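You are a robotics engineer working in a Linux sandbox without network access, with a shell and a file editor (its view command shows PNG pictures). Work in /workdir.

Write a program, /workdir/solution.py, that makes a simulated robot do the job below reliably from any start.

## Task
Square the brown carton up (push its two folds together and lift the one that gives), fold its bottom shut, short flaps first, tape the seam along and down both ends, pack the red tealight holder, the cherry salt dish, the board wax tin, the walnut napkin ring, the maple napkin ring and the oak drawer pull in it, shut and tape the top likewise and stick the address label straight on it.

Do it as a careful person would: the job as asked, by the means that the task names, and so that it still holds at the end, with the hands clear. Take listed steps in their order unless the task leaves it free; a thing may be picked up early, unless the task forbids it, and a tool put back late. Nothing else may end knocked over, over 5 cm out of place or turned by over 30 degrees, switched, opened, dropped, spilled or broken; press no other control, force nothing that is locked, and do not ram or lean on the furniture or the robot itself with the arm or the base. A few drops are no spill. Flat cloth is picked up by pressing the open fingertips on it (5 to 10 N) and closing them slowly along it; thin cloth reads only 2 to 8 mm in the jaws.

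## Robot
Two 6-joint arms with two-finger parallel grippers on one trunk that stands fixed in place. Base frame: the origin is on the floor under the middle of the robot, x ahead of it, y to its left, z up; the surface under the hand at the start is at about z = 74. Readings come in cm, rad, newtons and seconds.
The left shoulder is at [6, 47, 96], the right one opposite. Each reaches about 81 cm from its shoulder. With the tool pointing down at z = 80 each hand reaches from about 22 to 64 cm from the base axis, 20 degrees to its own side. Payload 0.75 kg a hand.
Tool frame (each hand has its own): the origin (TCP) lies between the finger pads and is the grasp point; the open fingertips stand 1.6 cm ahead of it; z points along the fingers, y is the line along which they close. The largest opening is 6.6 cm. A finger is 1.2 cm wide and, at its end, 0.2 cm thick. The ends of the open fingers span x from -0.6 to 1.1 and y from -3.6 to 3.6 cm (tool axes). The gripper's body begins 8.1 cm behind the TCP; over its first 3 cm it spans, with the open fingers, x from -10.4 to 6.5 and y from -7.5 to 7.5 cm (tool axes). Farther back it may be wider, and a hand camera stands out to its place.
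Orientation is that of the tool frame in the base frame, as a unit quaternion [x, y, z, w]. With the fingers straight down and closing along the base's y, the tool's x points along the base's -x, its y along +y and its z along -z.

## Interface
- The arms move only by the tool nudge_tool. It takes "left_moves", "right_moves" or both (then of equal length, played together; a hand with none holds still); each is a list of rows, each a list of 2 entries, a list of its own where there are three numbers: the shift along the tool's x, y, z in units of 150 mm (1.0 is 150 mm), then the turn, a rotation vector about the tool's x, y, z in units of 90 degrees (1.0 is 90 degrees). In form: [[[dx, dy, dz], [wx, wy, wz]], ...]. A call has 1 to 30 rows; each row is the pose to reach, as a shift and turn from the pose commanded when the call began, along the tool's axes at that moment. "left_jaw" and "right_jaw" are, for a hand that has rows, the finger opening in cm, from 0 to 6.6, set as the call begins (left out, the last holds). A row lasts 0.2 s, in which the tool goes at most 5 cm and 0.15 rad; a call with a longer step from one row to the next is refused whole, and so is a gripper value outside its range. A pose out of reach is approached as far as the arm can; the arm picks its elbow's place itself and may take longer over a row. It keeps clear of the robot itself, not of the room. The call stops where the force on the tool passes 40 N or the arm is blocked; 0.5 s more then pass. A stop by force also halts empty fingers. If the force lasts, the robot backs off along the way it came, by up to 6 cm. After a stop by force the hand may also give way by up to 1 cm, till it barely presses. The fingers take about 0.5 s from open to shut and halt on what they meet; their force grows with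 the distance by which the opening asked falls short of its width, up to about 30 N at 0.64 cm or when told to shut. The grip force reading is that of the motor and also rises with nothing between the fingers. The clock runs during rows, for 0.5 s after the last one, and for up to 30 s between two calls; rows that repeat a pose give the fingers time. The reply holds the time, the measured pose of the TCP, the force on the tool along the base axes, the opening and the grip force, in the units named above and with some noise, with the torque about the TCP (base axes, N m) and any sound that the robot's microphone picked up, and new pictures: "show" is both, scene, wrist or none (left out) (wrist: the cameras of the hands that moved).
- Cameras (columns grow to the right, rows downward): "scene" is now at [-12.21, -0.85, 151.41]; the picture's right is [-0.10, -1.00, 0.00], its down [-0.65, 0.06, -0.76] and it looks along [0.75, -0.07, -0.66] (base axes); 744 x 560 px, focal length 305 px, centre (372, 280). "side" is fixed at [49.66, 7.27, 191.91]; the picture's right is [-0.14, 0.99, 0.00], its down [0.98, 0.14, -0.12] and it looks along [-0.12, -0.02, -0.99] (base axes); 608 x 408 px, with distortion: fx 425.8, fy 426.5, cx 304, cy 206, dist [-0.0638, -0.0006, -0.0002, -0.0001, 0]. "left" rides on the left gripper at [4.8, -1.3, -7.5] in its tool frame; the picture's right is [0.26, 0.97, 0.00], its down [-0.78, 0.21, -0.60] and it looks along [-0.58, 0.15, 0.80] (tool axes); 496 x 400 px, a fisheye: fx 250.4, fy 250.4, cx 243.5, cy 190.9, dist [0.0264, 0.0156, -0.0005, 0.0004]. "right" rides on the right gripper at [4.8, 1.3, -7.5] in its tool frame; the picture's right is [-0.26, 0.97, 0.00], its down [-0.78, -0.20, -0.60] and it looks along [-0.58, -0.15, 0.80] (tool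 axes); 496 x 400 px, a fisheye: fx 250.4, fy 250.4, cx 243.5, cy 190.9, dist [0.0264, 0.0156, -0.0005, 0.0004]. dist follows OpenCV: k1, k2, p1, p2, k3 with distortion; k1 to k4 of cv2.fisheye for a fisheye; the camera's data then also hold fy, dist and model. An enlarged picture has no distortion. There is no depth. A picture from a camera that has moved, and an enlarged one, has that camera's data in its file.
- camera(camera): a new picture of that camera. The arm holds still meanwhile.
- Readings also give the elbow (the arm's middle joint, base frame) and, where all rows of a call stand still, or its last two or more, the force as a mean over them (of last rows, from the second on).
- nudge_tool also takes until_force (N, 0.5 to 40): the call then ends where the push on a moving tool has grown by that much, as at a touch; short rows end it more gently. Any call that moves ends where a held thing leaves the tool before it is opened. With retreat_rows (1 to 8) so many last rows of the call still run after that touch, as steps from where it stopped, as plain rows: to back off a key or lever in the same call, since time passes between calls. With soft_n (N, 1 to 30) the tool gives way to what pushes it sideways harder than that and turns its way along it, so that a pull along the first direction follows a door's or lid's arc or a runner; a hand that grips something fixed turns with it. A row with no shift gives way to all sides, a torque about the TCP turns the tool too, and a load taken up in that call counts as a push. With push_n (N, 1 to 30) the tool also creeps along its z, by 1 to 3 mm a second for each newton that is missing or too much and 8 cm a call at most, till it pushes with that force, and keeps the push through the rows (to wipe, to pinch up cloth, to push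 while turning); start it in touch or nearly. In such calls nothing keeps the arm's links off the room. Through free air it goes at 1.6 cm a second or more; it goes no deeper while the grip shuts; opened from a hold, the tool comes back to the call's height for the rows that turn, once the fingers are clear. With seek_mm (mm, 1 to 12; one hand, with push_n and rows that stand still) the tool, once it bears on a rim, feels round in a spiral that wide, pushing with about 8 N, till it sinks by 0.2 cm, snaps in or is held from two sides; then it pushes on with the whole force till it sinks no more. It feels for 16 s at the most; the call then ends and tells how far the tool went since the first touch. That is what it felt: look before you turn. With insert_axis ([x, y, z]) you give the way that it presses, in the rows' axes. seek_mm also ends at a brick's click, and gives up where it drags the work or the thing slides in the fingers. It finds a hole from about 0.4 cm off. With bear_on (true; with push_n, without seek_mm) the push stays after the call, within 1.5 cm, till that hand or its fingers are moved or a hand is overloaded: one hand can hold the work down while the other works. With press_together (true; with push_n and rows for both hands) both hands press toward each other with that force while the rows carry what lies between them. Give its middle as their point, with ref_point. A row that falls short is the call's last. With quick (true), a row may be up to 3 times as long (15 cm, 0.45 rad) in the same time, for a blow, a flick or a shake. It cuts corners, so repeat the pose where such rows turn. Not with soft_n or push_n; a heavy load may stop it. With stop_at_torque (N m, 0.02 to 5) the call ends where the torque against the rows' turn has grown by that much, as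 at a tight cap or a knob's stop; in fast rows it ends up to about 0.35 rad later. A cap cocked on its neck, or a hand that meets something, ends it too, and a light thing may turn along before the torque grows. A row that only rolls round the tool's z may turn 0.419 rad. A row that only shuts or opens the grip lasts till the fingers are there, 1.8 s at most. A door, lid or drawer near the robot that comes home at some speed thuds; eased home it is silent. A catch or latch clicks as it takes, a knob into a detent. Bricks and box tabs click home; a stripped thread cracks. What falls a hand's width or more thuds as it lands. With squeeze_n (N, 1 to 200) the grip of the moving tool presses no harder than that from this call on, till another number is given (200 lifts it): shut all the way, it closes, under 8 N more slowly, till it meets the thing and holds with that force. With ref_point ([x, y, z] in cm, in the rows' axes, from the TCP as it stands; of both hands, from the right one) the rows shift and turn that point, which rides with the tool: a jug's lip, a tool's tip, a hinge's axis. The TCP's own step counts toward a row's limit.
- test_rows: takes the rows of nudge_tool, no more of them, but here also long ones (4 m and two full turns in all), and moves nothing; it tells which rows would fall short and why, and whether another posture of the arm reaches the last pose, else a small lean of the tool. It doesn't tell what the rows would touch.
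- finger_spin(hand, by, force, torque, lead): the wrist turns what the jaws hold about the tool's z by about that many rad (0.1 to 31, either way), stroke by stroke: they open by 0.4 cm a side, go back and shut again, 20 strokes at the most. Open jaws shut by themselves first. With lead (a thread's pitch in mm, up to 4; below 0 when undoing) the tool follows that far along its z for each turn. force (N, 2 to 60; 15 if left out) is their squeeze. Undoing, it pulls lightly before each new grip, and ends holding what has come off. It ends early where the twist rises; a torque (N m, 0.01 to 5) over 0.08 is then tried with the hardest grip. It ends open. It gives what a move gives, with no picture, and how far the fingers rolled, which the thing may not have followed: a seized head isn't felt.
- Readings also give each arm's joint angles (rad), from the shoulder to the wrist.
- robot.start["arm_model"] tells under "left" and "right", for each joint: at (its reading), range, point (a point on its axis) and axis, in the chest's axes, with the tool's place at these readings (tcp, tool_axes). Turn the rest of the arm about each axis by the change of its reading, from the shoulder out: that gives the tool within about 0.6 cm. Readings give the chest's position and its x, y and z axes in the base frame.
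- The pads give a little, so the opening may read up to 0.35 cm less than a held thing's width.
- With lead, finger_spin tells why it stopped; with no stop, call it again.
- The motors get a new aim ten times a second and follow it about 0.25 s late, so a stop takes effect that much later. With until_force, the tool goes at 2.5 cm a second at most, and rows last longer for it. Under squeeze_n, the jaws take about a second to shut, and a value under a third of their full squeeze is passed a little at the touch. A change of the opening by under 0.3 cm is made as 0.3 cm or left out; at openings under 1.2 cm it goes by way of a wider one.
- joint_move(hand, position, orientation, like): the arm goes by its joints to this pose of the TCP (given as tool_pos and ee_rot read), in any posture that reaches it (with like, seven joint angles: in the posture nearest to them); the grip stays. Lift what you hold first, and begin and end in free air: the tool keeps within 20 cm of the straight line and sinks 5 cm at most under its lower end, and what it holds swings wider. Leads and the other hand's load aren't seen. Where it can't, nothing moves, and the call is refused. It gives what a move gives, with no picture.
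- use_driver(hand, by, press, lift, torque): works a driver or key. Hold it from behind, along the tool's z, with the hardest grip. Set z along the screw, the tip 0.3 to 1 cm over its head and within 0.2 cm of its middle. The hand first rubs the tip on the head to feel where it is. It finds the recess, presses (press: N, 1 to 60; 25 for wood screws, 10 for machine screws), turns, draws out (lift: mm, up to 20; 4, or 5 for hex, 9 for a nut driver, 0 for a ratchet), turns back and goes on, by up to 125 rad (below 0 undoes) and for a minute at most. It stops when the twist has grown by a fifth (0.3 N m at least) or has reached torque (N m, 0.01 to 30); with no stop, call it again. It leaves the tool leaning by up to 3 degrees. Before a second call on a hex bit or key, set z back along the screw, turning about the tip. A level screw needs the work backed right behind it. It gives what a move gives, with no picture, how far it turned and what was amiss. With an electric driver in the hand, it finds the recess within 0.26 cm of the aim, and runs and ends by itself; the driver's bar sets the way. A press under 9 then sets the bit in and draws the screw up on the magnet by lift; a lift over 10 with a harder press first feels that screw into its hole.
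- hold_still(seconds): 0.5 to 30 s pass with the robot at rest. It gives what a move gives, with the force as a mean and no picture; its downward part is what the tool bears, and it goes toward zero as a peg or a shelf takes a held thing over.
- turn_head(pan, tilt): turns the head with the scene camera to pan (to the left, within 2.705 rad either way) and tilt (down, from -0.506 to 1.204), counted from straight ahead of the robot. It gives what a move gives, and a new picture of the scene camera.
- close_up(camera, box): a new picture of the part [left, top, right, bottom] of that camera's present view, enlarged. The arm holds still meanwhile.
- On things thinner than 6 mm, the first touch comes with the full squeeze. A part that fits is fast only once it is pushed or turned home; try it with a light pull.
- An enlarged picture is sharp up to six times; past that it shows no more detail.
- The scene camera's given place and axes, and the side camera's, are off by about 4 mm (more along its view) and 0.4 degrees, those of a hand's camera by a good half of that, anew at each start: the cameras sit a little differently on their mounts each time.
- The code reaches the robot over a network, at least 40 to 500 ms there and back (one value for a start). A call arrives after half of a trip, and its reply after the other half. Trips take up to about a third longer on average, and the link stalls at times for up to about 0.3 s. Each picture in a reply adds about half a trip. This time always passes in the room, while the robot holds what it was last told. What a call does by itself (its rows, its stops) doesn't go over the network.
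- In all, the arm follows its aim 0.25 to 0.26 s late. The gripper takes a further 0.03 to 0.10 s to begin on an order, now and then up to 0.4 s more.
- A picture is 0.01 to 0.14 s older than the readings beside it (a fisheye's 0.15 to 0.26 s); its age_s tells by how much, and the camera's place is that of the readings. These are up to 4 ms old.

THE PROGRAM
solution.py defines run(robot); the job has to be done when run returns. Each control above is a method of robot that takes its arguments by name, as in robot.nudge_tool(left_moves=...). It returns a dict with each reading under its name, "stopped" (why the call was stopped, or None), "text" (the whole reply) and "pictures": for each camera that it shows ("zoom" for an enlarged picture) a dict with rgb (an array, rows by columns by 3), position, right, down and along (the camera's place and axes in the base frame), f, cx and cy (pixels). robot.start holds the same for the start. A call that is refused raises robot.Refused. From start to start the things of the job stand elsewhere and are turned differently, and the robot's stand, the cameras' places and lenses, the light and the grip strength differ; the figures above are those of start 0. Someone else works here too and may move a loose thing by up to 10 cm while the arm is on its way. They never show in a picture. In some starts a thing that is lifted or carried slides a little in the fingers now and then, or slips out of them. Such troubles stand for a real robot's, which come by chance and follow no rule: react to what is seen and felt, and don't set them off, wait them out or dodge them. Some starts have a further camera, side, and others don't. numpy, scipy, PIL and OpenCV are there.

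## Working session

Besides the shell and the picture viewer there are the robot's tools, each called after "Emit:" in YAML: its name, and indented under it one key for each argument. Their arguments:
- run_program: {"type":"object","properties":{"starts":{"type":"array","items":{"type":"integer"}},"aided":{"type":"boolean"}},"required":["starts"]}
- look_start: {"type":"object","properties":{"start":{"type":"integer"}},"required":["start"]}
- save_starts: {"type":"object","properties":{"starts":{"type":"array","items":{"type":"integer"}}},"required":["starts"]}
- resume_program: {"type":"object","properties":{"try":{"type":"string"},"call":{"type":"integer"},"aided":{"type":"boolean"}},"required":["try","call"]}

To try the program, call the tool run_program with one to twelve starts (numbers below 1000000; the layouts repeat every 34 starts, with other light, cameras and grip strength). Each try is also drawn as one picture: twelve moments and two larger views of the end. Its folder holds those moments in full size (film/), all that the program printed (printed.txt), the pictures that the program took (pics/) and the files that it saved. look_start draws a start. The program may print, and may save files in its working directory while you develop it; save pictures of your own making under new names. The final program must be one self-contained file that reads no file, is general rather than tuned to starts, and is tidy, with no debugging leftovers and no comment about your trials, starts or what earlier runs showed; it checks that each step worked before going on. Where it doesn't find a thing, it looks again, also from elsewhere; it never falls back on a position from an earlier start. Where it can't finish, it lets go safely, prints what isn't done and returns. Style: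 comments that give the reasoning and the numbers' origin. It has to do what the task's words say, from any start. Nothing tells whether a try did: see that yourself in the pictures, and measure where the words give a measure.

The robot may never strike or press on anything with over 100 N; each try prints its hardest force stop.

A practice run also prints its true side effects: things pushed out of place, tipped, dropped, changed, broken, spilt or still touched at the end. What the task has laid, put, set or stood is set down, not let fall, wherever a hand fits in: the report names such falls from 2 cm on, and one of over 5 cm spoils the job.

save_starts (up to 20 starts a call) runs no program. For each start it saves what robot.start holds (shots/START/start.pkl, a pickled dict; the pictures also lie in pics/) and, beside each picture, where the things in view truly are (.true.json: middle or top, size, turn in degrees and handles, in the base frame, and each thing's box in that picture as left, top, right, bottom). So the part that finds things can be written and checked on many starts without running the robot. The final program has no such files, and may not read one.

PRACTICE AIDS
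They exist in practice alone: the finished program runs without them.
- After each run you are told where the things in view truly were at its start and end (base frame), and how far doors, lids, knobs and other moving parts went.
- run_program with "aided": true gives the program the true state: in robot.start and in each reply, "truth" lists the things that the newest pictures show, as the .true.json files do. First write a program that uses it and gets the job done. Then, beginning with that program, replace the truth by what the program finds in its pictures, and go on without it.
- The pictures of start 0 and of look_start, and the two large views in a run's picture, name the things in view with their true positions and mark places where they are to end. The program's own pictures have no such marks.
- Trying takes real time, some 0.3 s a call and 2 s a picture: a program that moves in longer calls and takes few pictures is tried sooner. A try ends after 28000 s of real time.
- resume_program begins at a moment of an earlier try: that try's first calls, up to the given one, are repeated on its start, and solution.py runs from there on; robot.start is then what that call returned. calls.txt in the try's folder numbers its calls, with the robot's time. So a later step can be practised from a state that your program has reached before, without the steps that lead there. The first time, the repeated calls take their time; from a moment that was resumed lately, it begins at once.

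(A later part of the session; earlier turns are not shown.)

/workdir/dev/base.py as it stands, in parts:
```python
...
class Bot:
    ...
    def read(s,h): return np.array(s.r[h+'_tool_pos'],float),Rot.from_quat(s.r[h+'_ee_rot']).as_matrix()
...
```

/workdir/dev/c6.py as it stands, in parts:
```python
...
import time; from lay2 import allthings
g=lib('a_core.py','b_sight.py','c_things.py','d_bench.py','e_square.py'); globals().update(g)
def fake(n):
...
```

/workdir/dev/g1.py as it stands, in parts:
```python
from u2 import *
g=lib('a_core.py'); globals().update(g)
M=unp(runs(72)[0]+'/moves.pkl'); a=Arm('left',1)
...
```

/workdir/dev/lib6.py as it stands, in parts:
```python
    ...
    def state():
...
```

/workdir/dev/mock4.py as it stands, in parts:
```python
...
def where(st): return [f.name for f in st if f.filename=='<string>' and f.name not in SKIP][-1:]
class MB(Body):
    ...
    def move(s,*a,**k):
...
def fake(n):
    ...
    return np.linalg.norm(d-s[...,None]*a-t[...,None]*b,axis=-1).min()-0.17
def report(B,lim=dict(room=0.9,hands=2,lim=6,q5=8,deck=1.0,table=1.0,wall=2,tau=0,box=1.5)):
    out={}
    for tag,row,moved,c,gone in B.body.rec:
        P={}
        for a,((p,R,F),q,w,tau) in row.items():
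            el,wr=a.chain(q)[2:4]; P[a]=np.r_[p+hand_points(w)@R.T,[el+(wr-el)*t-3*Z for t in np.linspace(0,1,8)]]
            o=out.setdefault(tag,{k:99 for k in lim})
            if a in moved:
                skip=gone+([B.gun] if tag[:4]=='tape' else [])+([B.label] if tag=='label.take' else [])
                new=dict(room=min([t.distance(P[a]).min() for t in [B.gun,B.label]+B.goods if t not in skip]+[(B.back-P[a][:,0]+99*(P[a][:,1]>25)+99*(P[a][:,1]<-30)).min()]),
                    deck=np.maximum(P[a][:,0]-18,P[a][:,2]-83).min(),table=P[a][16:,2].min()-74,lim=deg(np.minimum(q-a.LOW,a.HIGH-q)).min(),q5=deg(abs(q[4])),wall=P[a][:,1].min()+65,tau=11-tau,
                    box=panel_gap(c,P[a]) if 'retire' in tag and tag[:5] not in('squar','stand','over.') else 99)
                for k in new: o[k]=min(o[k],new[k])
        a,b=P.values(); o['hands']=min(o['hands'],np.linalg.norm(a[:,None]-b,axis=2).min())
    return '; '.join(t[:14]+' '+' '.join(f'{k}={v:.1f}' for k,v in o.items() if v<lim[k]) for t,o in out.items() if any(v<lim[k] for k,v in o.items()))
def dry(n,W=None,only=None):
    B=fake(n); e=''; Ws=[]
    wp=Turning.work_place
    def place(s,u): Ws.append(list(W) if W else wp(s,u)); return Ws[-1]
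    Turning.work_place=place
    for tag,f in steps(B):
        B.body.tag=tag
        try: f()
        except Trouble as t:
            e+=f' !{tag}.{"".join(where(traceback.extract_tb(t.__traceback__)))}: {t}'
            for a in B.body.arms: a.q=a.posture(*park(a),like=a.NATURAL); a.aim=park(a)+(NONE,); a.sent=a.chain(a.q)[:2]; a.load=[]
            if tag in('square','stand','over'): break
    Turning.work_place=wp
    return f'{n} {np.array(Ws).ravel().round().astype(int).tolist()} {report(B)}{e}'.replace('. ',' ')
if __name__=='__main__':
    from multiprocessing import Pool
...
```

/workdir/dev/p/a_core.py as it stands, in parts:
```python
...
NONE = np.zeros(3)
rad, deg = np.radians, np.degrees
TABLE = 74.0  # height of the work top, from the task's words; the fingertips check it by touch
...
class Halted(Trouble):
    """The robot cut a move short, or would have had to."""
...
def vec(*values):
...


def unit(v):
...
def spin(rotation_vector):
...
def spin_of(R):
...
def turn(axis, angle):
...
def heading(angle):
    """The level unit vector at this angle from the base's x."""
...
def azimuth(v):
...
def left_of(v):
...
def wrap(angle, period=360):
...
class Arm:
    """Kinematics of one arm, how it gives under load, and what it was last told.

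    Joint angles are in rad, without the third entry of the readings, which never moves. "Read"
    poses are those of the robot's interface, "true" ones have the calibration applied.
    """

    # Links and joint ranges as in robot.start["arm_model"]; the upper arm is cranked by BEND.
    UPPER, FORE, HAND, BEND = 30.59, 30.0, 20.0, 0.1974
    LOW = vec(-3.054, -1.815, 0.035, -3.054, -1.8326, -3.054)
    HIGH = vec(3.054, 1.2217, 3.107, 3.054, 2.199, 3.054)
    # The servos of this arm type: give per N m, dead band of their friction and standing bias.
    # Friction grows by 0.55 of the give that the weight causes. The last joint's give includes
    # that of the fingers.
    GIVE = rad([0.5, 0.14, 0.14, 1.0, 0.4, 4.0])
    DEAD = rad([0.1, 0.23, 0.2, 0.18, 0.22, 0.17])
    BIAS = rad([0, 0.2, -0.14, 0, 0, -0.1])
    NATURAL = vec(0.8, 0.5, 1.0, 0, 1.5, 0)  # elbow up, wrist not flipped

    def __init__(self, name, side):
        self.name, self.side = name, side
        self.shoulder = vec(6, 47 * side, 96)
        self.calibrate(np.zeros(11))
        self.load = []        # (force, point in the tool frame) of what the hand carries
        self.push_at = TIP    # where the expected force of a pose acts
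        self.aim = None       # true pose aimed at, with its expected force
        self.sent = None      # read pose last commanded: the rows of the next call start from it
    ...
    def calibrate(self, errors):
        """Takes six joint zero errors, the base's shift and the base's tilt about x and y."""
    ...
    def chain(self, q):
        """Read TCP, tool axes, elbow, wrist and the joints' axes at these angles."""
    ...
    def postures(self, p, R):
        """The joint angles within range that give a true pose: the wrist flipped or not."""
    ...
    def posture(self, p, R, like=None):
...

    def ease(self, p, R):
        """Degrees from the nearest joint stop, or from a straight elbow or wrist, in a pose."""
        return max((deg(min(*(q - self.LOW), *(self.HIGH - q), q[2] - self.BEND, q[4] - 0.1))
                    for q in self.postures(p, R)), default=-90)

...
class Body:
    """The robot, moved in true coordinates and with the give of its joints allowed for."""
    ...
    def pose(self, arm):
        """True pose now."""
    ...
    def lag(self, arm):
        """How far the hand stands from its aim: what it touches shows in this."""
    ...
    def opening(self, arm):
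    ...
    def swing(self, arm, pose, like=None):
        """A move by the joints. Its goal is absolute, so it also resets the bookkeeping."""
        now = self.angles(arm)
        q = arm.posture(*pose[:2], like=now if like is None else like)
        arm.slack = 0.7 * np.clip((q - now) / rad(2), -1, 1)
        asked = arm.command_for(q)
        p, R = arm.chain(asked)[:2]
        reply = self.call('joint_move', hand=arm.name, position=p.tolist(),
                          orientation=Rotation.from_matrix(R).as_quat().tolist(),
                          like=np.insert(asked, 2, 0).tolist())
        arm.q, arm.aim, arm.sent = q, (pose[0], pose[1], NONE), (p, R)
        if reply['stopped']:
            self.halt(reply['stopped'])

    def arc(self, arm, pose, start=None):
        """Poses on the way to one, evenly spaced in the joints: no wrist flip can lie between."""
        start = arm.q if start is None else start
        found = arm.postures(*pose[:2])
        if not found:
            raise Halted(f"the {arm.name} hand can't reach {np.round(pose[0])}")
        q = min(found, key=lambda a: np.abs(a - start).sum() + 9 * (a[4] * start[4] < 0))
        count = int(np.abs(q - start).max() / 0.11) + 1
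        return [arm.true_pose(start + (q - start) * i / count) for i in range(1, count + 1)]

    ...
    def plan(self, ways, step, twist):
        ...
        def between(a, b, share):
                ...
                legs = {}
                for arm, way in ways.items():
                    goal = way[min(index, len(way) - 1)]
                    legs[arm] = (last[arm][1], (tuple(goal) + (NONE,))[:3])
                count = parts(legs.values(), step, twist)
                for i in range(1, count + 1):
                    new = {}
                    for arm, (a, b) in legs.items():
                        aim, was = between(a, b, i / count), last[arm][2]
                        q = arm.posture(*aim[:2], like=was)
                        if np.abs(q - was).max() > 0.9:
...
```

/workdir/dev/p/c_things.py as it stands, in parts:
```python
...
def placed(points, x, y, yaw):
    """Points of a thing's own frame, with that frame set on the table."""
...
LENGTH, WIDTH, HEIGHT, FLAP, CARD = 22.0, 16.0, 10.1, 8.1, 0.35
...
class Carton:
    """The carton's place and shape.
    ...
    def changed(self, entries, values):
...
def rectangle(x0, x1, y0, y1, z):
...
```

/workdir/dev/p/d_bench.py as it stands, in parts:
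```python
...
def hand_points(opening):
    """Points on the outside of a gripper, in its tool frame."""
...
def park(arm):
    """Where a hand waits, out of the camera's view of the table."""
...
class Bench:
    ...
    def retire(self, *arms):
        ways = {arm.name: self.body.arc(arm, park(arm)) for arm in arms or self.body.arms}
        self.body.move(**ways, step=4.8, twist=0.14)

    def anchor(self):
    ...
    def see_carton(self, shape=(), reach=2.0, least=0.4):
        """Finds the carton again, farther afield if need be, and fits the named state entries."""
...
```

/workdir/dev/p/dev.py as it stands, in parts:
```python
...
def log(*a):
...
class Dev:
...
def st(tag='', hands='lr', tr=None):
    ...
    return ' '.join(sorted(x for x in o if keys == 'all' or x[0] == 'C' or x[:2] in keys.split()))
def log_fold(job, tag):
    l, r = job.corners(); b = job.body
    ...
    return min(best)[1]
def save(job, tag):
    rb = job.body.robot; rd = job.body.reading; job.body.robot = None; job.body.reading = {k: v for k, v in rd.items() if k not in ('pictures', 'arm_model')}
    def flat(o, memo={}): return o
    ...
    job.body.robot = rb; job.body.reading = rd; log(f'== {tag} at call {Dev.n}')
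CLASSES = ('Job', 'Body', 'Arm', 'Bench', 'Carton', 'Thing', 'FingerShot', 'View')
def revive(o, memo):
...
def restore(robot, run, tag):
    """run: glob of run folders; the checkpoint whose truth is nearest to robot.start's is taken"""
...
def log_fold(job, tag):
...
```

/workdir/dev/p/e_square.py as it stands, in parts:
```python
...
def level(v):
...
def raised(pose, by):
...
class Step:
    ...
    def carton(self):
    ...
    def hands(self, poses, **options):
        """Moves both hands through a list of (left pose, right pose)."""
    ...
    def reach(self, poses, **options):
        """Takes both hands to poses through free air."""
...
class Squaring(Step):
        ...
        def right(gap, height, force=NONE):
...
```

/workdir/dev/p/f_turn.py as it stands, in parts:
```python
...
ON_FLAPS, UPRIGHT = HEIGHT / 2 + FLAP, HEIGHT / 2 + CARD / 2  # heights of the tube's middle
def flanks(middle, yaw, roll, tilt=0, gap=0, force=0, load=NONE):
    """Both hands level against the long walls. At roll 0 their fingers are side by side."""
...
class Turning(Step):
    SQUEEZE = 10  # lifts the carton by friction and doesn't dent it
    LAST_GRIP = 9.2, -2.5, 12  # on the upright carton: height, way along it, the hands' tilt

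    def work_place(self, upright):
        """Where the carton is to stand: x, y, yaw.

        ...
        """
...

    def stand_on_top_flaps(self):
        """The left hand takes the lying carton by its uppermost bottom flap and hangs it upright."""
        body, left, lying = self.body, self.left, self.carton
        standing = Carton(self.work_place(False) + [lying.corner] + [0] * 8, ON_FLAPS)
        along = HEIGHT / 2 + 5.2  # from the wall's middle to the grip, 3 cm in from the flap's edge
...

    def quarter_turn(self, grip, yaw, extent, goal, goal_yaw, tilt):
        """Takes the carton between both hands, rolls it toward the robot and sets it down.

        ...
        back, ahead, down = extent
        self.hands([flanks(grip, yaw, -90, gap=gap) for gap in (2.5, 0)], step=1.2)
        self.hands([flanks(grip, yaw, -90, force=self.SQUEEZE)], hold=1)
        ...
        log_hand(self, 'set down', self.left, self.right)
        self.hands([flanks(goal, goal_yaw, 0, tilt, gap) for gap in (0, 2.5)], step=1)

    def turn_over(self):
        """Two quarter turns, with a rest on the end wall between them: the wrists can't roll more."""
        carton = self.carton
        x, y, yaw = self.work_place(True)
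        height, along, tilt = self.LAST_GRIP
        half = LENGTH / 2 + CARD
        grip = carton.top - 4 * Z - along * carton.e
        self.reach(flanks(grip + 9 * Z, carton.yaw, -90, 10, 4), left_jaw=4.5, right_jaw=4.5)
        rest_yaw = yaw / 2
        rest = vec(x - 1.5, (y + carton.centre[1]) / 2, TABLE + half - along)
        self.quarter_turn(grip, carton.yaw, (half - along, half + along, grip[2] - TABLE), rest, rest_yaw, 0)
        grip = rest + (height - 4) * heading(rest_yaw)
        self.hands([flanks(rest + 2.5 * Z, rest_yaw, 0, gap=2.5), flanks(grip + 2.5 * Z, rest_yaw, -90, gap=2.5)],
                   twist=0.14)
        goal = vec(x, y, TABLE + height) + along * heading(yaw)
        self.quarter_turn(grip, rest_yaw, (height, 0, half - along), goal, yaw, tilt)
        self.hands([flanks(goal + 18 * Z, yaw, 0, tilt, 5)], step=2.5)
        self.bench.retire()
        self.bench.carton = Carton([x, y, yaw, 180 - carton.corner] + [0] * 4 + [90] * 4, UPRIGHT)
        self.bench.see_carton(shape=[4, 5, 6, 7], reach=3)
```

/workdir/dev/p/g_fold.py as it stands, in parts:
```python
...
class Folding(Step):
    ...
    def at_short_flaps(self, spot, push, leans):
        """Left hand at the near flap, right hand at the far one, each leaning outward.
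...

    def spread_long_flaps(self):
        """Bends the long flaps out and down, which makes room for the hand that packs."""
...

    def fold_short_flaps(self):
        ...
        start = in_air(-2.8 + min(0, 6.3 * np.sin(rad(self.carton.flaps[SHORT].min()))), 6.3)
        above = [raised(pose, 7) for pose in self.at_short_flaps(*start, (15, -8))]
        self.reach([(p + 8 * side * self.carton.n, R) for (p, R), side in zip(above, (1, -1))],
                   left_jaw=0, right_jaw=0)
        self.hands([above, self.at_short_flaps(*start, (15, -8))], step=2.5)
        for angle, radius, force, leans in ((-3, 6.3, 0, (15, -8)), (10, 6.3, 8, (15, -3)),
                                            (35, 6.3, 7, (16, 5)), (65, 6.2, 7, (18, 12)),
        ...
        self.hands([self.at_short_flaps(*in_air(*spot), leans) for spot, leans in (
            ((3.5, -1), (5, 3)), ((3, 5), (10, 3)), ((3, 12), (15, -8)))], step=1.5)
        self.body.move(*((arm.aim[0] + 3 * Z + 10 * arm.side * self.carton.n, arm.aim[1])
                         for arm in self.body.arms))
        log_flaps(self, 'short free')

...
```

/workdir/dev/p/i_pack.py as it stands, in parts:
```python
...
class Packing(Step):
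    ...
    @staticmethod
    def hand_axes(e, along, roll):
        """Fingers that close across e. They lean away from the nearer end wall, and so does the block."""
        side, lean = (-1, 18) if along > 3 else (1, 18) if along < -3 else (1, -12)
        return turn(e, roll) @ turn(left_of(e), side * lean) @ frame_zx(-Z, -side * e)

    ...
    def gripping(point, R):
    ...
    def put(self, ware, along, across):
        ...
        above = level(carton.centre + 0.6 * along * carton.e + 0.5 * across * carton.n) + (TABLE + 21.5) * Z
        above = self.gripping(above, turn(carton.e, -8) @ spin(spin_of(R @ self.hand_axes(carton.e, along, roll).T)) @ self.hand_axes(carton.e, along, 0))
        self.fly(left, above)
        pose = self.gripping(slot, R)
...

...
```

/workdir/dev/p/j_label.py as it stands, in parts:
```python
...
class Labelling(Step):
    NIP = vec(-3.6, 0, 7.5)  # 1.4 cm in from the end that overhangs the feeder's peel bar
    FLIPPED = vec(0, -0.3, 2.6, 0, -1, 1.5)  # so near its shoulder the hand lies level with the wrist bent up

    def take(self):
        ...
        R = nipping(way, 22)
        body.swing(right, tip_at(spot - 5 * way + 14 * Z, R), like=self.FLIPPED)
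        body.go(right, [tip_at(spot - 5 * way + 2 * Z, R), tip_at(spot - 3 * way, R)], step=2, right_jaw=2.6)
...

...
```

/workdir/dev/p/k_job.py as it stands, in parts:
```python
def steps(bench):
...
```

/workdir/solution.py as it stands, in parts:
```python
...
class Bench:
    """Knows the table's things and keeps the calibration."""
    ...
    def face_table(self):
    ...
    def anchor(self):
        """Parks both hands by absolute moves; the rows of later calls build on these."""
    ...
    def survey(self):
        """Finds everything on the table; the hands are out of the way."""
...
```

```bash
cd /workdir/dev/p; python3 - <<'E'
import re
def sub(f,a,b):
    s=open(f).read(); assert a in s,(f,a); open(f,'w').write(s.replace(a,b))
sub('g_fold.py','''        above = [raised(pose, 7) for pose in self.at_short_flaps(*start, (15, -8))]
        self.reach([(p + 8 * side * self.carton.n, R) for (p, R), side in zip(above, (1, -1))],
                   left_jaw=0, right_jaw=0)
        self.hands([above, self.at_short_flaps(*start, (15, -8))], step=2.5)
''','''        poses = self.at_short_flaps(*start, (15, -8))
        self.reach(self.aside(poses, 16, 7), left_jaw=0, right_jaw=0)
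        self.hands([self.aside(poses, 4, 2.5), poses], step=2.5)
''')
sub('g_fold.py','''            ((3.5, -1), (5, 3)), ((3, 5), (10, 3)), ((3, 12), (15, -8)))], step=1.5)
        self.body.move(*((arm.aim[0] + 3 * Z + 10 * arm.side * self.carton.n, arm.aim[1])
                         for arm in self.body.arms))
''','''            ((3.5, -1), (5, 3)), ((3, 5), (10, 3)), ((3, 9.5), (15, -8)))], step=1.5)
        self.hands([self.aside([arm.aim for arm in self.body.arms], by, up) for by, up in ((5, 2.5), (13, 6))])
''')
sub('g_fold.py','''    def spread_long_flaps(self):''','''    def aside(self, poses, by, up):
        return [(pose[0] + side * by * self.carton.n + up * Z, pose[1]) for pose, side in zip(poses, (1, -1))]

    def spread_long_flaps(self):''')
sub('i_pack.py','''        above = self.gripping(above, turn(carton.e, -8) @ spin(spin_of(R @ self.hand_axes(carton.e, along, roll).T)) @ self.hand_axes(carton.e, along, 0))
''','''        above = self.gripping(above, self.hand_axes(carton.e, along, -8, 0.5))
''')
sub('i_pack.py','def hand_axes(e, along, roll):','def hand_axes(e, along, roll, share=1.0):')
sub('i_pack.py','turn(left_of(e), side * lean)','turn(left_of(e), side * lean * share)')
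sub('a_core.py','''    NATURAL = vec(0.8, 0.5, 1.0, 0, 1.5, 0)  # elbow up, wrist not flipped
''','''    NATURAL = vec(0.8, 0.5, 1.0, 0, 1.5, 0)  # elbow up, wrist bent down
    FLIPPED = vec(0.5, 0, 2.4, 0, -1.0, 1.5)  # wrist bent up, for a level hand near its shoulder
''')
sub('j_label.py','''    FLIPPED = vec(0, -0.3, 2.6, 0, -1, 1.5)  # so near its shoulder the hand lies level with the wrist bent up
''','')
sub('j_label.py','like=self.FLIPPED','like=right.FLIPPED')
sub('d_bench.py','''        ways = {arm.name: self.body.arc(arm, park(arm)) for arm in arms or self.body.arms}
        self.body.move(**ways, step=4.8, twist=0.14)
''','''        arms = arms or self.body.arms
        ways = {arm.name: self.body.arc(arm, park(arm)) for arm in arms if arm.q[4] > 0}
        if ways:
            self.body.move(**ways, step=4.8, twist=0.14)
        for arm in arms:
            if arm.q[4] <= 0:  # only a move by the joints passes safely through the straight wrist
                self.body.swing(arm, park(arm), like=arm.NATURAL)
''')
sub('f_turn.py','''        self.reach(flanks(grip + 9 * Z, carton.yaw, -90, 10, 4), left_jaw=4.5, right_jaw=4.5)
''','''        above = flanks(grip + 9 * Z, carton.yaw, -90, 0, 4)
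        self.body.swing(self.right, (above[1][0] - 12 * carton.n + 4 * Z, above[1][1]), like=self.right.FLIPPED)
        self.reach(above, left_jaw=4.5, right_jaw=4.5)
''')
E
cd ..; OMP_NUM_THREADS=1 python3 mock4.py 27 0 5 11
```

```text
27 [38, 0, -30, 40, 0, -24] shut1.fold_sho hands=1.5; tape1.take_gun deck=0.4; tape1.return_g deck=0.4; over.quarter_t room=0.5; pack.put lim=1.0; shut2.fold_sho hands=1.5; tape2.take_gun deck=0.4; tape2.lay_stri tau=-0.8; tape2.return_g deck=0.4; label.stick hands=1.5 !pack.put: the left hand can't reach [42 -3 96.]
0 [36, 0, -30, 40, 0, -24] shut1.fold_sho hands=1.5; pack.pick room=-0.2; pack.put room=-0.4 lim=1.0; shut2.fold_sho hands=1.5; tape2.lay_stri tau=-0.8; label.stick hands=1.5 !pack.put: the left hand can't reach [42 -3 96.]
5 [38, 0, -30, 40, 0, -24] shut1.fold_sho hands=1.5; pack.pick room=0.8; pack.put room=0.9 lim=1.0; shut2.fold_sho hands=1.5; tape2.lay_stri tau=-0.8; label.stick hands=1.5 !pack.put: the left hand can't reach [42 -3 96.]
11 [36, 0, -30, 40, 0, -24] shut1.fold_sho hands=1.5; tape1.take_gun deck=0.9; tape1.return_g deck=0.9; over.quarter_t room=0.5; pack.put lim=1.0; shut2.fold_sho hands=1.5; tape2.take_gun deck=0.9; tape2.lay_stri tau=-0.8; tape2.return_g deck=0.9; label.take wall=-5.6; label.stick hands=1.5 wall=-5.9 !pack.put: the left hand can't reach [42 -3 96.]
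```

```bash
cd /workdir/dev; cat > /tmp/t2.py <<'E'
import sys; sys.path.insert(0,'/workdir/dev')
from mock4 import *
def one(W):
    B=fake(27); e=''
    for t in [B.gun,B.label]: t.place[1]-=0
    S=dict(steps(B))
    for tag,h in (('shut1',ON_FLAPS),('tape1',0),('spread',UPRIGHT),('pack',0),('shut2',0),('tape2',0),('label',0)):
        if h: B.carton=Carton(list(W)+[90]+[0]*8,h)
        B.body.tag=tag
        try: S[tag]()
        except Trouble as t:
            e+=f' !{tag}.{"".join(where(traceback.extract_tb(t.__traceback__)))}: {str(t)[4:]}'
            for a in B.body.arms: a.q=a.posture(*park(a),like=a.NATURAL); a.aim=park(a)+(NONE,); a.sent=a.chain(a.q)[:2]; a.load=[]
    B.body.rec=[r for r in B.body.rec if 'gun' not in r[0]]
    return f"{W} {report(B,dict(room=-99,hands=1.4,lim=3,q5=8,deck=1.0,table=1.0,wall=-9,tau=0,box=1.5))}{e}"
if __name__=='__main__':
    from multiprocessing import Pool
    with Pool(2) as p:
        for r in p.imap(one,eval(sys.argv[1])): print(r)
E
OMP_NUM_THREADS=1 python3 /tmp/t2.py "[(x,y,a) for x,y in ((36,0),(35,3),(35,-4),(38,0),(38,-4),(36,-8)) for a in (-36,-30,-22)]"
```

```text
(36, 0, -36) tape1.lay_stri tau=-0.7; tape2.lay_stri tau=-0.8
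(36, 0, -30) tape2.lay_stri tau=-0.1
(36, 0, -22) tape1.lay_stri tau=-0.2; tape2.lay_stri tau=-0.3
(35, 3, -36) pack.put lim=2.3; tape2.lay_stri tau=-1.5; label.stick lim=1.7 !tape1.lay_strip: right hand can't reach [ 13.  20. 105.] !label.stick: right hand can't reach [28.  3. 87.]
(35, 3, -30) tape1.lay_stri tau=-0.6; tape2.lay_stri tau=-0.8 !shut1.fold_short_flaps: right hand can't reach [ 43.   1. 103.] !label.stick: right hand can't reach [25.  4. 97.]
(35, 3, -22) tape1.lay_stri tau=-0.4; tape2.lay_stri tau=-0.5 !shut1.fold_short_flaps: right hand can't reach [ 49.  -0. 100.]
(35, -4, -36)  !shut1.fold_long_flaps: left hand can't reach [ 43.   7. 110.] !pack.put: left hand can't reach [32.  1. 89.]
(35, -4, -30)  !pack.put: left hand can't reach [32.  1. 89.]
(35, -4, -22)  !pack.put: left hand can't reach [31.  0. 89.]
(38, 0, -36) tape1.lay_stri tau=-0.7; tape2.lay_stri tau=-0.8 !shut1.fold_long_flaps: left hand can't reach [ 46.  11. 110.] !label.stick: right hand can't reach [28.  2. 97.]
(38, 0, -30) tape2.lay_stri tau=-0.1
(38, 0, -22) tape1.lay_stri tau=-0.6; tape2.lay_stri tau=-0.7 !shut1.fold_short_flaps: right hand can't reach [ 52.  -3. 100.]
(38, -4, -36)  !shut1.fold_long_flaps: left hand can't reach [ 46.   7. 110.] !tape1.: left hand can't reach [ 45.   6. 105.] !spread.spread_long_flaps: left hand can't reach [ 44.   5. 102.] !pack.put: left hand can't reach [36. -1. 96.] !label.stick: left hand can't reach [40. -7. 93.]
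(38, -4, -30)  !shut1.fold_long_flaps: left hand can't reach [ 45.   8. 110.] !pack.put: left hand can't reach [36. -1. 96.]
(38, -4, -22) tape1.lay_stri tau=-0.1; tape2.lay_stri tau=-0.2 !shut1.hold_shut: left hand can't reach [ 34.  -2. 103.] !pack.put: left hand can't reach [35. -1. 96.]
(36, -8, -36)  !shut1.fold_long_flaps: left hand can't reach [ 44.   3. 110.] !tape1.: left hand can't reach [ 42.   0. 102.] !spread.spread_long_flaps: left hand can't reach [ 42.   1. 102.] !pack.put: left hand can't reach [34. -5. 96.] !shut2.fold_long_flaps: left hand can't reach [ 44.   3. 102.] !label.stick: left hand can't reach [ 38. -11.  93.]
(36, -8, -30) tape1.retire box=0.3 !shut1.fold_long_flaps: left hand can't reach [ 43.   4. 110.] !spread.spread_long_flaps: left hand can't reach [ 41.   1. 102.] !pack.put: left hand can't reach [34. -5. 96.] !label.stick: left hand can't reach [ 38. -10.  93.]
(36, -8, -22) tape1.retire box=0.6; tape2.lay_stri q5=7.5 !shut1.hold_shut: left hand can't reach [ 32.  -6. 103.] !pack.put: left hand can't reach [33. -5. 96.] !label.stick: left hand can't reach [ 38. -12.  89.]
```

```bash
cd /workdir/dev/p; python3 - <<'E'
import re
def sub(f,a,b):
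    s=open(f).read(); assert a in s,(f,a); open(f,'w').write(s.replace(a,b))
sub('a_core.py','''    def ease(self, p, R):''','''    def within_reach(self, pose):
        """The pose, leant toward the shoulder about its point of work if the wrist is too far out."""
        p, R = pose[:2]
        pivot = p + R @ self.push_at
        wrist, shoulder = p - R[:, 2] * self.HAND - pivot, self.shoulder + self.shift - pivot
        a, b = np.linalg.norm(wrist), np.linalg.norm(shoulder)
        angles = np.arccos(np.clip([wrist @ shoulder / (a * b),
                                    (a * a + b * b - self.REACH ** 2) / (2 * a * b)], -1, 1))
        if angles[0] <= angles[1]:
            return pose
        lean = turn(np.cross(wrist, shoulder), min(deg(angles[0] - angles[1]), 20))
        return (pivot + lean @ (p - pivot), lean @ R) + tuple(pose[2:])

    def ease(self, p, R):''')
sub('a_core.py','''    LOW = vec(''','''    REACH = 60.0  # from the shoulder to the wrist, with the elbow still bent by 16 degrees
    LOW = vec(''')
sub('a_core.py','''        now = self.angles(arm)
        q = arm.posture''','''        now, pose = self.angles(arm), arm.within_reach(pose)
        q = arm.posture''')
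sub('a_core.py','found = arm.postures(*pose[:2])\n        if not found:\n            raise Halted(f"the {arm.name} hand can\'t reach {np.round(pose[0])}")','found = arm.postures(*arm.within_reach(pose)[:2])\n        if not found:\n            raise Halted(f"the {arm.name} hand can\'t reach {np.round(pose[0])}")')
sub('a_core.py','aim, was = between(a, b, i / count), last[arm][2]','aim, was = arm.within_reach(between(a, b, i / count)), last[arm][2]')
s=open('f_turn.py').read()
a=s.index("    LAST_GRIP ="); b=s.index("    def stand_on_top_flaps")
s=s[:a]+'''    # Where the upright carton is held: so high and with the hands so tilted that they stay over the
    # deck and the neighbours, and still flat enough for the tips to grip.
    HIGH_UP, TILT = 9.2, 12

    def free_place(self, along=None, pull=0.15):
        """Where the carton can stand: x, y, yaw. With along, the hands hold it that far from its middle.

        The right arm can take the gun down both end walls, and the left one reaches all of the
        carton, only near (36, 0) with the seam at -30 degrees. The pull says how much that counts.
        """
        bench = self.bench
        spots = np.array(list(itertools.product(np.arange(35.5, 42), np.arange(-7.0, 7), [0])))
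        points = rectangle(-11.4, 11.4, -8.4, 8.4, 0.5).mean(axis=1)[::2]
        if along is not None:
            points = np.concatenate([points] + [
                p + hand_points(4.5) @ R.T for gap in (0, 2)
                for p, R, _ in flanks(vec(along, 0, self.HIGH_UP), 0, 0, self.TILT, gap)])
        options = []
        for yaw in range(-36, -11, 3):
            room = np.minimum(bench.room(placed(points, 0, 0, yaw) + spots[:, None]),
                              spots[:, 0] - bench.front - 6)
            merit = np.minimum(room, 1.5) - pull * (np.hypot(spots[:, 0] - 36, spots[:, 1]) + abs(yaw + 30) / 3)
            options += [(m, r, x, y, yaw) for m, r, (x, y, _) in zip(merit, room, spots)]
        log('free place', np.round(max(options), 1))
        return list(max(options)[2:])

'''+s[b:]
s=s.replace("self.work_place(False)","self.free_place()")
a=s.index("    def turn_over")
s=s[:a]+'''    def turn_over(self):
        """Two quarter turns, with a rest on the end wall between them: the wrists can't roll more."""
        carton = self.carton
        height, along = self.HIGH_UP, -2.5  # on its end, the carton is held well over its neighbours
        x, y, yaw = self.free_place(along, pull=0.02)
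        half = LENGTH / 2 + CARD
        grip = carton.top - 4 * Z - along * carton.e
        above = flanks(grip + 9 * Z, carton.yaw, -90, 0, 4)
        self.body.swing(self.right, (above[1][0] - 12 * carton.n + 4 * Z, above[1][1]), like=self.right.FLIPPED)
        self.reach(above, left_jaw=4.5, right_jaw=4.5)
        rest_yaw = -15
        rest = vec(max(x - 3, self.bench.front + 6), (y + carton.centre[1]) / 2, TABLE + half - along)
        self.quarter_turn(grip, carton.yaw, (half - along, half + along, grip[2] - TABLE), rest, rest_yaw, 0)
        grip = rest + (height - 4) * heading(rest_yaw)
        self.hands([flanks(rest + 2.5 * Z, rest_yaw, 0, gap=2), flanks(grip + 2.5 * Z, rest_yaw, -90, gap=2)],
                   twist=0.14)
        goal = vec(x, y, TABLE + height) + along * heading(yaw)
        self.quarter_turn(grip, rest_yaw, (height, 0, half - along), goal, yaw, self.TILT)
        self.bench.carton = Carton([x, y, yaw, 180 - carton.corner] + [0] * 4 + [90] * 4, UPRIGHT)
        self.slide(self.free_place(4))
        self.bench.see_carton(shape=[4, 5, 6, 7], reach=3)

    def slide(self, place):
        """With the hands beside the upright carton: takes it beyond its middle and moves it a little."""
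        def holding(carton, up=0, **how):
            grip = level(carton.centre) + 4 * carton.e + (TABLE + self.HIGH_UP + up) * Z
            return flanks(grip, carton.yaw, 0, self.TILT, **how)

        here, there = self.carton, self.carton.changed([0, 1, 2], place)
        self.hands([holding(here, gap=2), holding(here)], step=1.2)
        self.hands([holding(here, force=self.SQUEEZE)], hold=1)
        self.hands([holding(there, force=self.SQUEEZE)], step=0.7, twist=0.03)
        self.hands([holding(there), holding(there, gap=2)], step=1)
        self.hands([holding(there, 18, gap=5)], step=2.5)
        self.bench.retire()
        self.bench.carton = there
'''
s=s.replace("for gap in (2.5, 0)]","for gap in (2, 0)]").replace("for gap in (0, 2.5)]","for gap in (0, 2)]")
open('f_turn.py','w').write(s)
sub('../mock4.py','''    wp=Turning.work_place
    def place(s,u): Ws.append(list(W) if W else wp(s,u)); return Ws[-1]
    Turning.work_place=place''','''    wp=Turning.free_place
    def place(s,*u,**k): Ws.append(list(W) if W else wp(s,*u,**k)); return Ws[-1]
    Turning.free_place=place''')
sub('../mock4.py','Turning.work_place=wp','Turning.free_place=wp')
sub('../mock4.py',"lim=dict(room=0.9,hands=2,lim=6,q5=8,deck=1.0,table=1.0,wall=2,tau=0,box=1.5)","lim=dict(room=0.7,hands=1.4,lim=3,q5=8,deck=1.0,table=1.0,wall=2,tau=-0.2,box=1.5)")
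E
cd ..; OMP_NUM_THREADS=1 python3 mock4.py 27 0 5 11 6 23
```

```text
27 [36, 0, -30, 40, 0, -24, 36, 2, -30] tape1.take_gun deck=0.4; tape1.return_g deck=0.4; over.quarter_t room=0.5; over.slide room=0.6; tape2.take_gun deck=0.4; tape2.lay_stri tau=-0.6; tape2.return_g deck=0.4
0 [36, 0, -30, 38, 0, -21, 36, 0, -30] pack.put room=0.1 !label.stick: the right wrist would flip near [26  1 97.]
5 [36, 0, -30, 38, 0, -21, 36, 0, -30] 
11 [36, 0, -30, 38, 0, -21, 36, 0, -30] tape1.take_gun deck=0.9; tape1.return_g deck=0.9; tape2.take_gun deck=0.9; tape2.return_g deck=0.9; label.take wall=-5.6; label.stick wall=-5.9 !label.stick: the right wrist would flip near [26  1 97.]
6 [36, 0, -30, 38, 0, -21, 36, 0, -30]  !label.stick: the right wrist would flip near [26  1 97.]
23 [36, 0, -30, 38, 0, -21, 36, 0, -30] tape1.take_gun q5=5.6; tape1.return_g q5=5.6; tape2.take_gun q5=5.6; tape2.return_g q5=5.6 !label.stick: the right wrist would flip near [26  1 97.]
```

```bash
cd /workdir/dev/p; grep -n "within_reach" a_core.py | head; grep -n "def slide" f_turn.py; python3 - <<'E'
s=open('dev.py').read()
a=s.index("def log_fold(job, tag):"); b=s.index("def save(job, tag):")
s=s[:a]+s[b:]
s=s.replace("CLASSES = ('Job', 'Body'","CLASSES = ('Body'")
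s+='''
def cpose():
    """true carton: tube middle, e, n (standing only)"""
    c = Dev.seen['brown carton']; a = rad(c['yaw']); u = vec(np.cos(a), np.sin(a), 0); e = u if u[0] > 0 else -u
    b = Dev.seen['brown carton back wall']
    return (vec(*c['centre']) + vec(*b['centre'])) / 2, e, left_of(e)
def cstr():
    m, e, n = cpose(); return f'C {m[0]:.1f},{m[1]:.1f},{m[2]-74:.1f} y{azimuth(e):.0f} t{Dev.seen["brown carton"]["tilt"]:.0f} w{Dev.seen["brown carton left wall"]["now"]:.0f}'
def fstr(end=None):
    if end is None: end = 'bottom' if Dev.seen['brown carton']['centre'][2] > 83 else 'top'
    return end[0] + ' ' + ' '.join(f'{w[0]}{Dev.seen[f"brown carton {w} {end} flap"]["now"]:.0f}' for w in ('left', 'right', 'front', 'back'))
def f1(v): return ','.join(f'{x:.1f}' for x in v)
def log_hand(step, tag, *arms):
    b = step.body
    log(f'  [{Dev.n}] {tag}:', *[f'{a.name[0]} lag {f1(b.lag(a))} w {b.opening(a)} |' for a in arms], cstr())
def log_flaps(step, tag):
    b = step.body; log(f'  [{Dev.n}] {tag}:', fstr(), '| lag', *[f1(b.lag(a)) for a in b.arms], cstr())
def log_gun(step, tag):
    b = step.body; g = Dev.seen['red tape gun']; C = vec(*g['centre']); H = vec(*g['handles'][0]); u = unit(C - H)
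    p, R = b.pose(b.right); w = unit(np.cross(u, R[:, 1])); a = turn(w, 10.25) @ u; r = C + 14 * a + 5.1 * np.cross(w, a)
    m, e, n = cpose(); top = m + 5.2 * Z; d = r - top; v = p + R @ b.right.push_at - top
    log(f'  [{Dev.n}] {tag}: roller {d@e:.1f},{d@n:.1f},{d[2]:.1f} rigid {v@e:.1f},{v@n:.1f},{v[2]:.1f} p{deg(np.arctan2(-a[2], a@e)):.0f} lean {deg(np.arcsin(a@n)):.0f} lag {f1(b.lag(b.right))} w {b.opening(b.right)}', ','.join(b.heard), fstr()[-7:], cstr()[:-7])
def log_goods(step):
    m, e, n = cpose()
    log('    ', *[f"{k.split()[-2][:4]}({d@e:.1f},{d@n:.1f},{t['foot_top_z'][0]-74:.1f})t{t['tilt']:.0f}" for w in step.bench.goods for k in [w.name] if k in Dev.seen for t in [Dev.seen[k]] for d in [vec(*t['centre']) - m] if np.linalg.norm(d) < 13], cstr())
def log_label(step, tag):
    t = Dev.seen['address label']; m, e, n = cpose(); d = vec(*t['centre']) - m - 5.2 * Z; b = step.body
    log(f'  [{Dev.n}] {tag}: label {d@e:.1f},{d@n:.1f},{d[2]:.1f} yaw {wrap(t["yaw"]-azimuth(e)-90,180):.0f} tilt {t["tilt"]} lag {f1(b.lag(b.right))} w {b.opening(b.right)}', cstr())
def log_seen(c):
    log(f'  [{Dev.n}] seen', f1(c.state[:4]), c.state[4:8].round().astype(int), f'fit {c.fit:.2f} |', cstr(), fstr())
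def drive(robot, first=None, last=None, run='*'):
    """runs the steps from `first` (restored from the checkpoint before it) to `last`"""
    import traceback
    try:
        if first is None:
            bench = Bench(Body(robot)); Dev.body = bench.body
            bench.anchor(); bench.face_table(); bench.calibrate(); bench.survey()
            d = dict(front=float(bench.front), back=float(bench.back), **{t.name: [round(float(v), 2) for v in t.place] for t in [bench.gun, bench.board, bench.label] + bench.goods})
            open('places.txt', 'w').write(repr(d)); save(bench, 'seen'); todo = steps(bench)
        else:
            names = ['seen'] + [n for n, _ in steps(Bench(Body.__new__(Body).blank()))]
            i = names.index(first); bench = restore(robot, run, names[i - 1]); todo = steps(bench)[i - 1:]
        if last == 'seen': return bench
        for name, f in todo:
            Dev.tag = name; f(); save(bench, name)
            if name == last: break
        return bench
    except Trouble as t:
        log('TROUBLE', t, [f.name for f in traceback.extract_tb(t.__traceback__)][1:5]); st('x'); log(cstr(), fstr())
    except Exception: log(traceback.format_exc())
def blank(self): self.arms = (None, None); return self
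Body.blank = blank
'''
open('dev.py','w').write(s)
E
cat > x2.py <<'E'
def run(robot): drive(robot, None, 'tape1')
E
./mk [a-w]_*.py dev.py x2.py; python3 -c "import ast;ast.parse(open('/workdir/solution.py').read())"; cat ../L
```

```text
192:    def within_reach(self, pose):
292:        now, pose = self.angles(arm), arm.within_reach(pose)
307:        found = arm.postures(*arm.within_reach(pose)[:2])
363:                        aim, was = arm.within_reach(between(a, b, i / count)), last[arm][2]
120:    def slide(self, place):
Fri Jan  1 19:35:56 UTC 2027
#!/bin/bash
cd /workdir; d=$(ls -d runs/* | sort -t/ -k2 -n | tail -1); echo $d; date; cat $d/log.txt | cut -c1-${1:-260}; tail -n 12 $d/printed.txt | cut -c1-300
```

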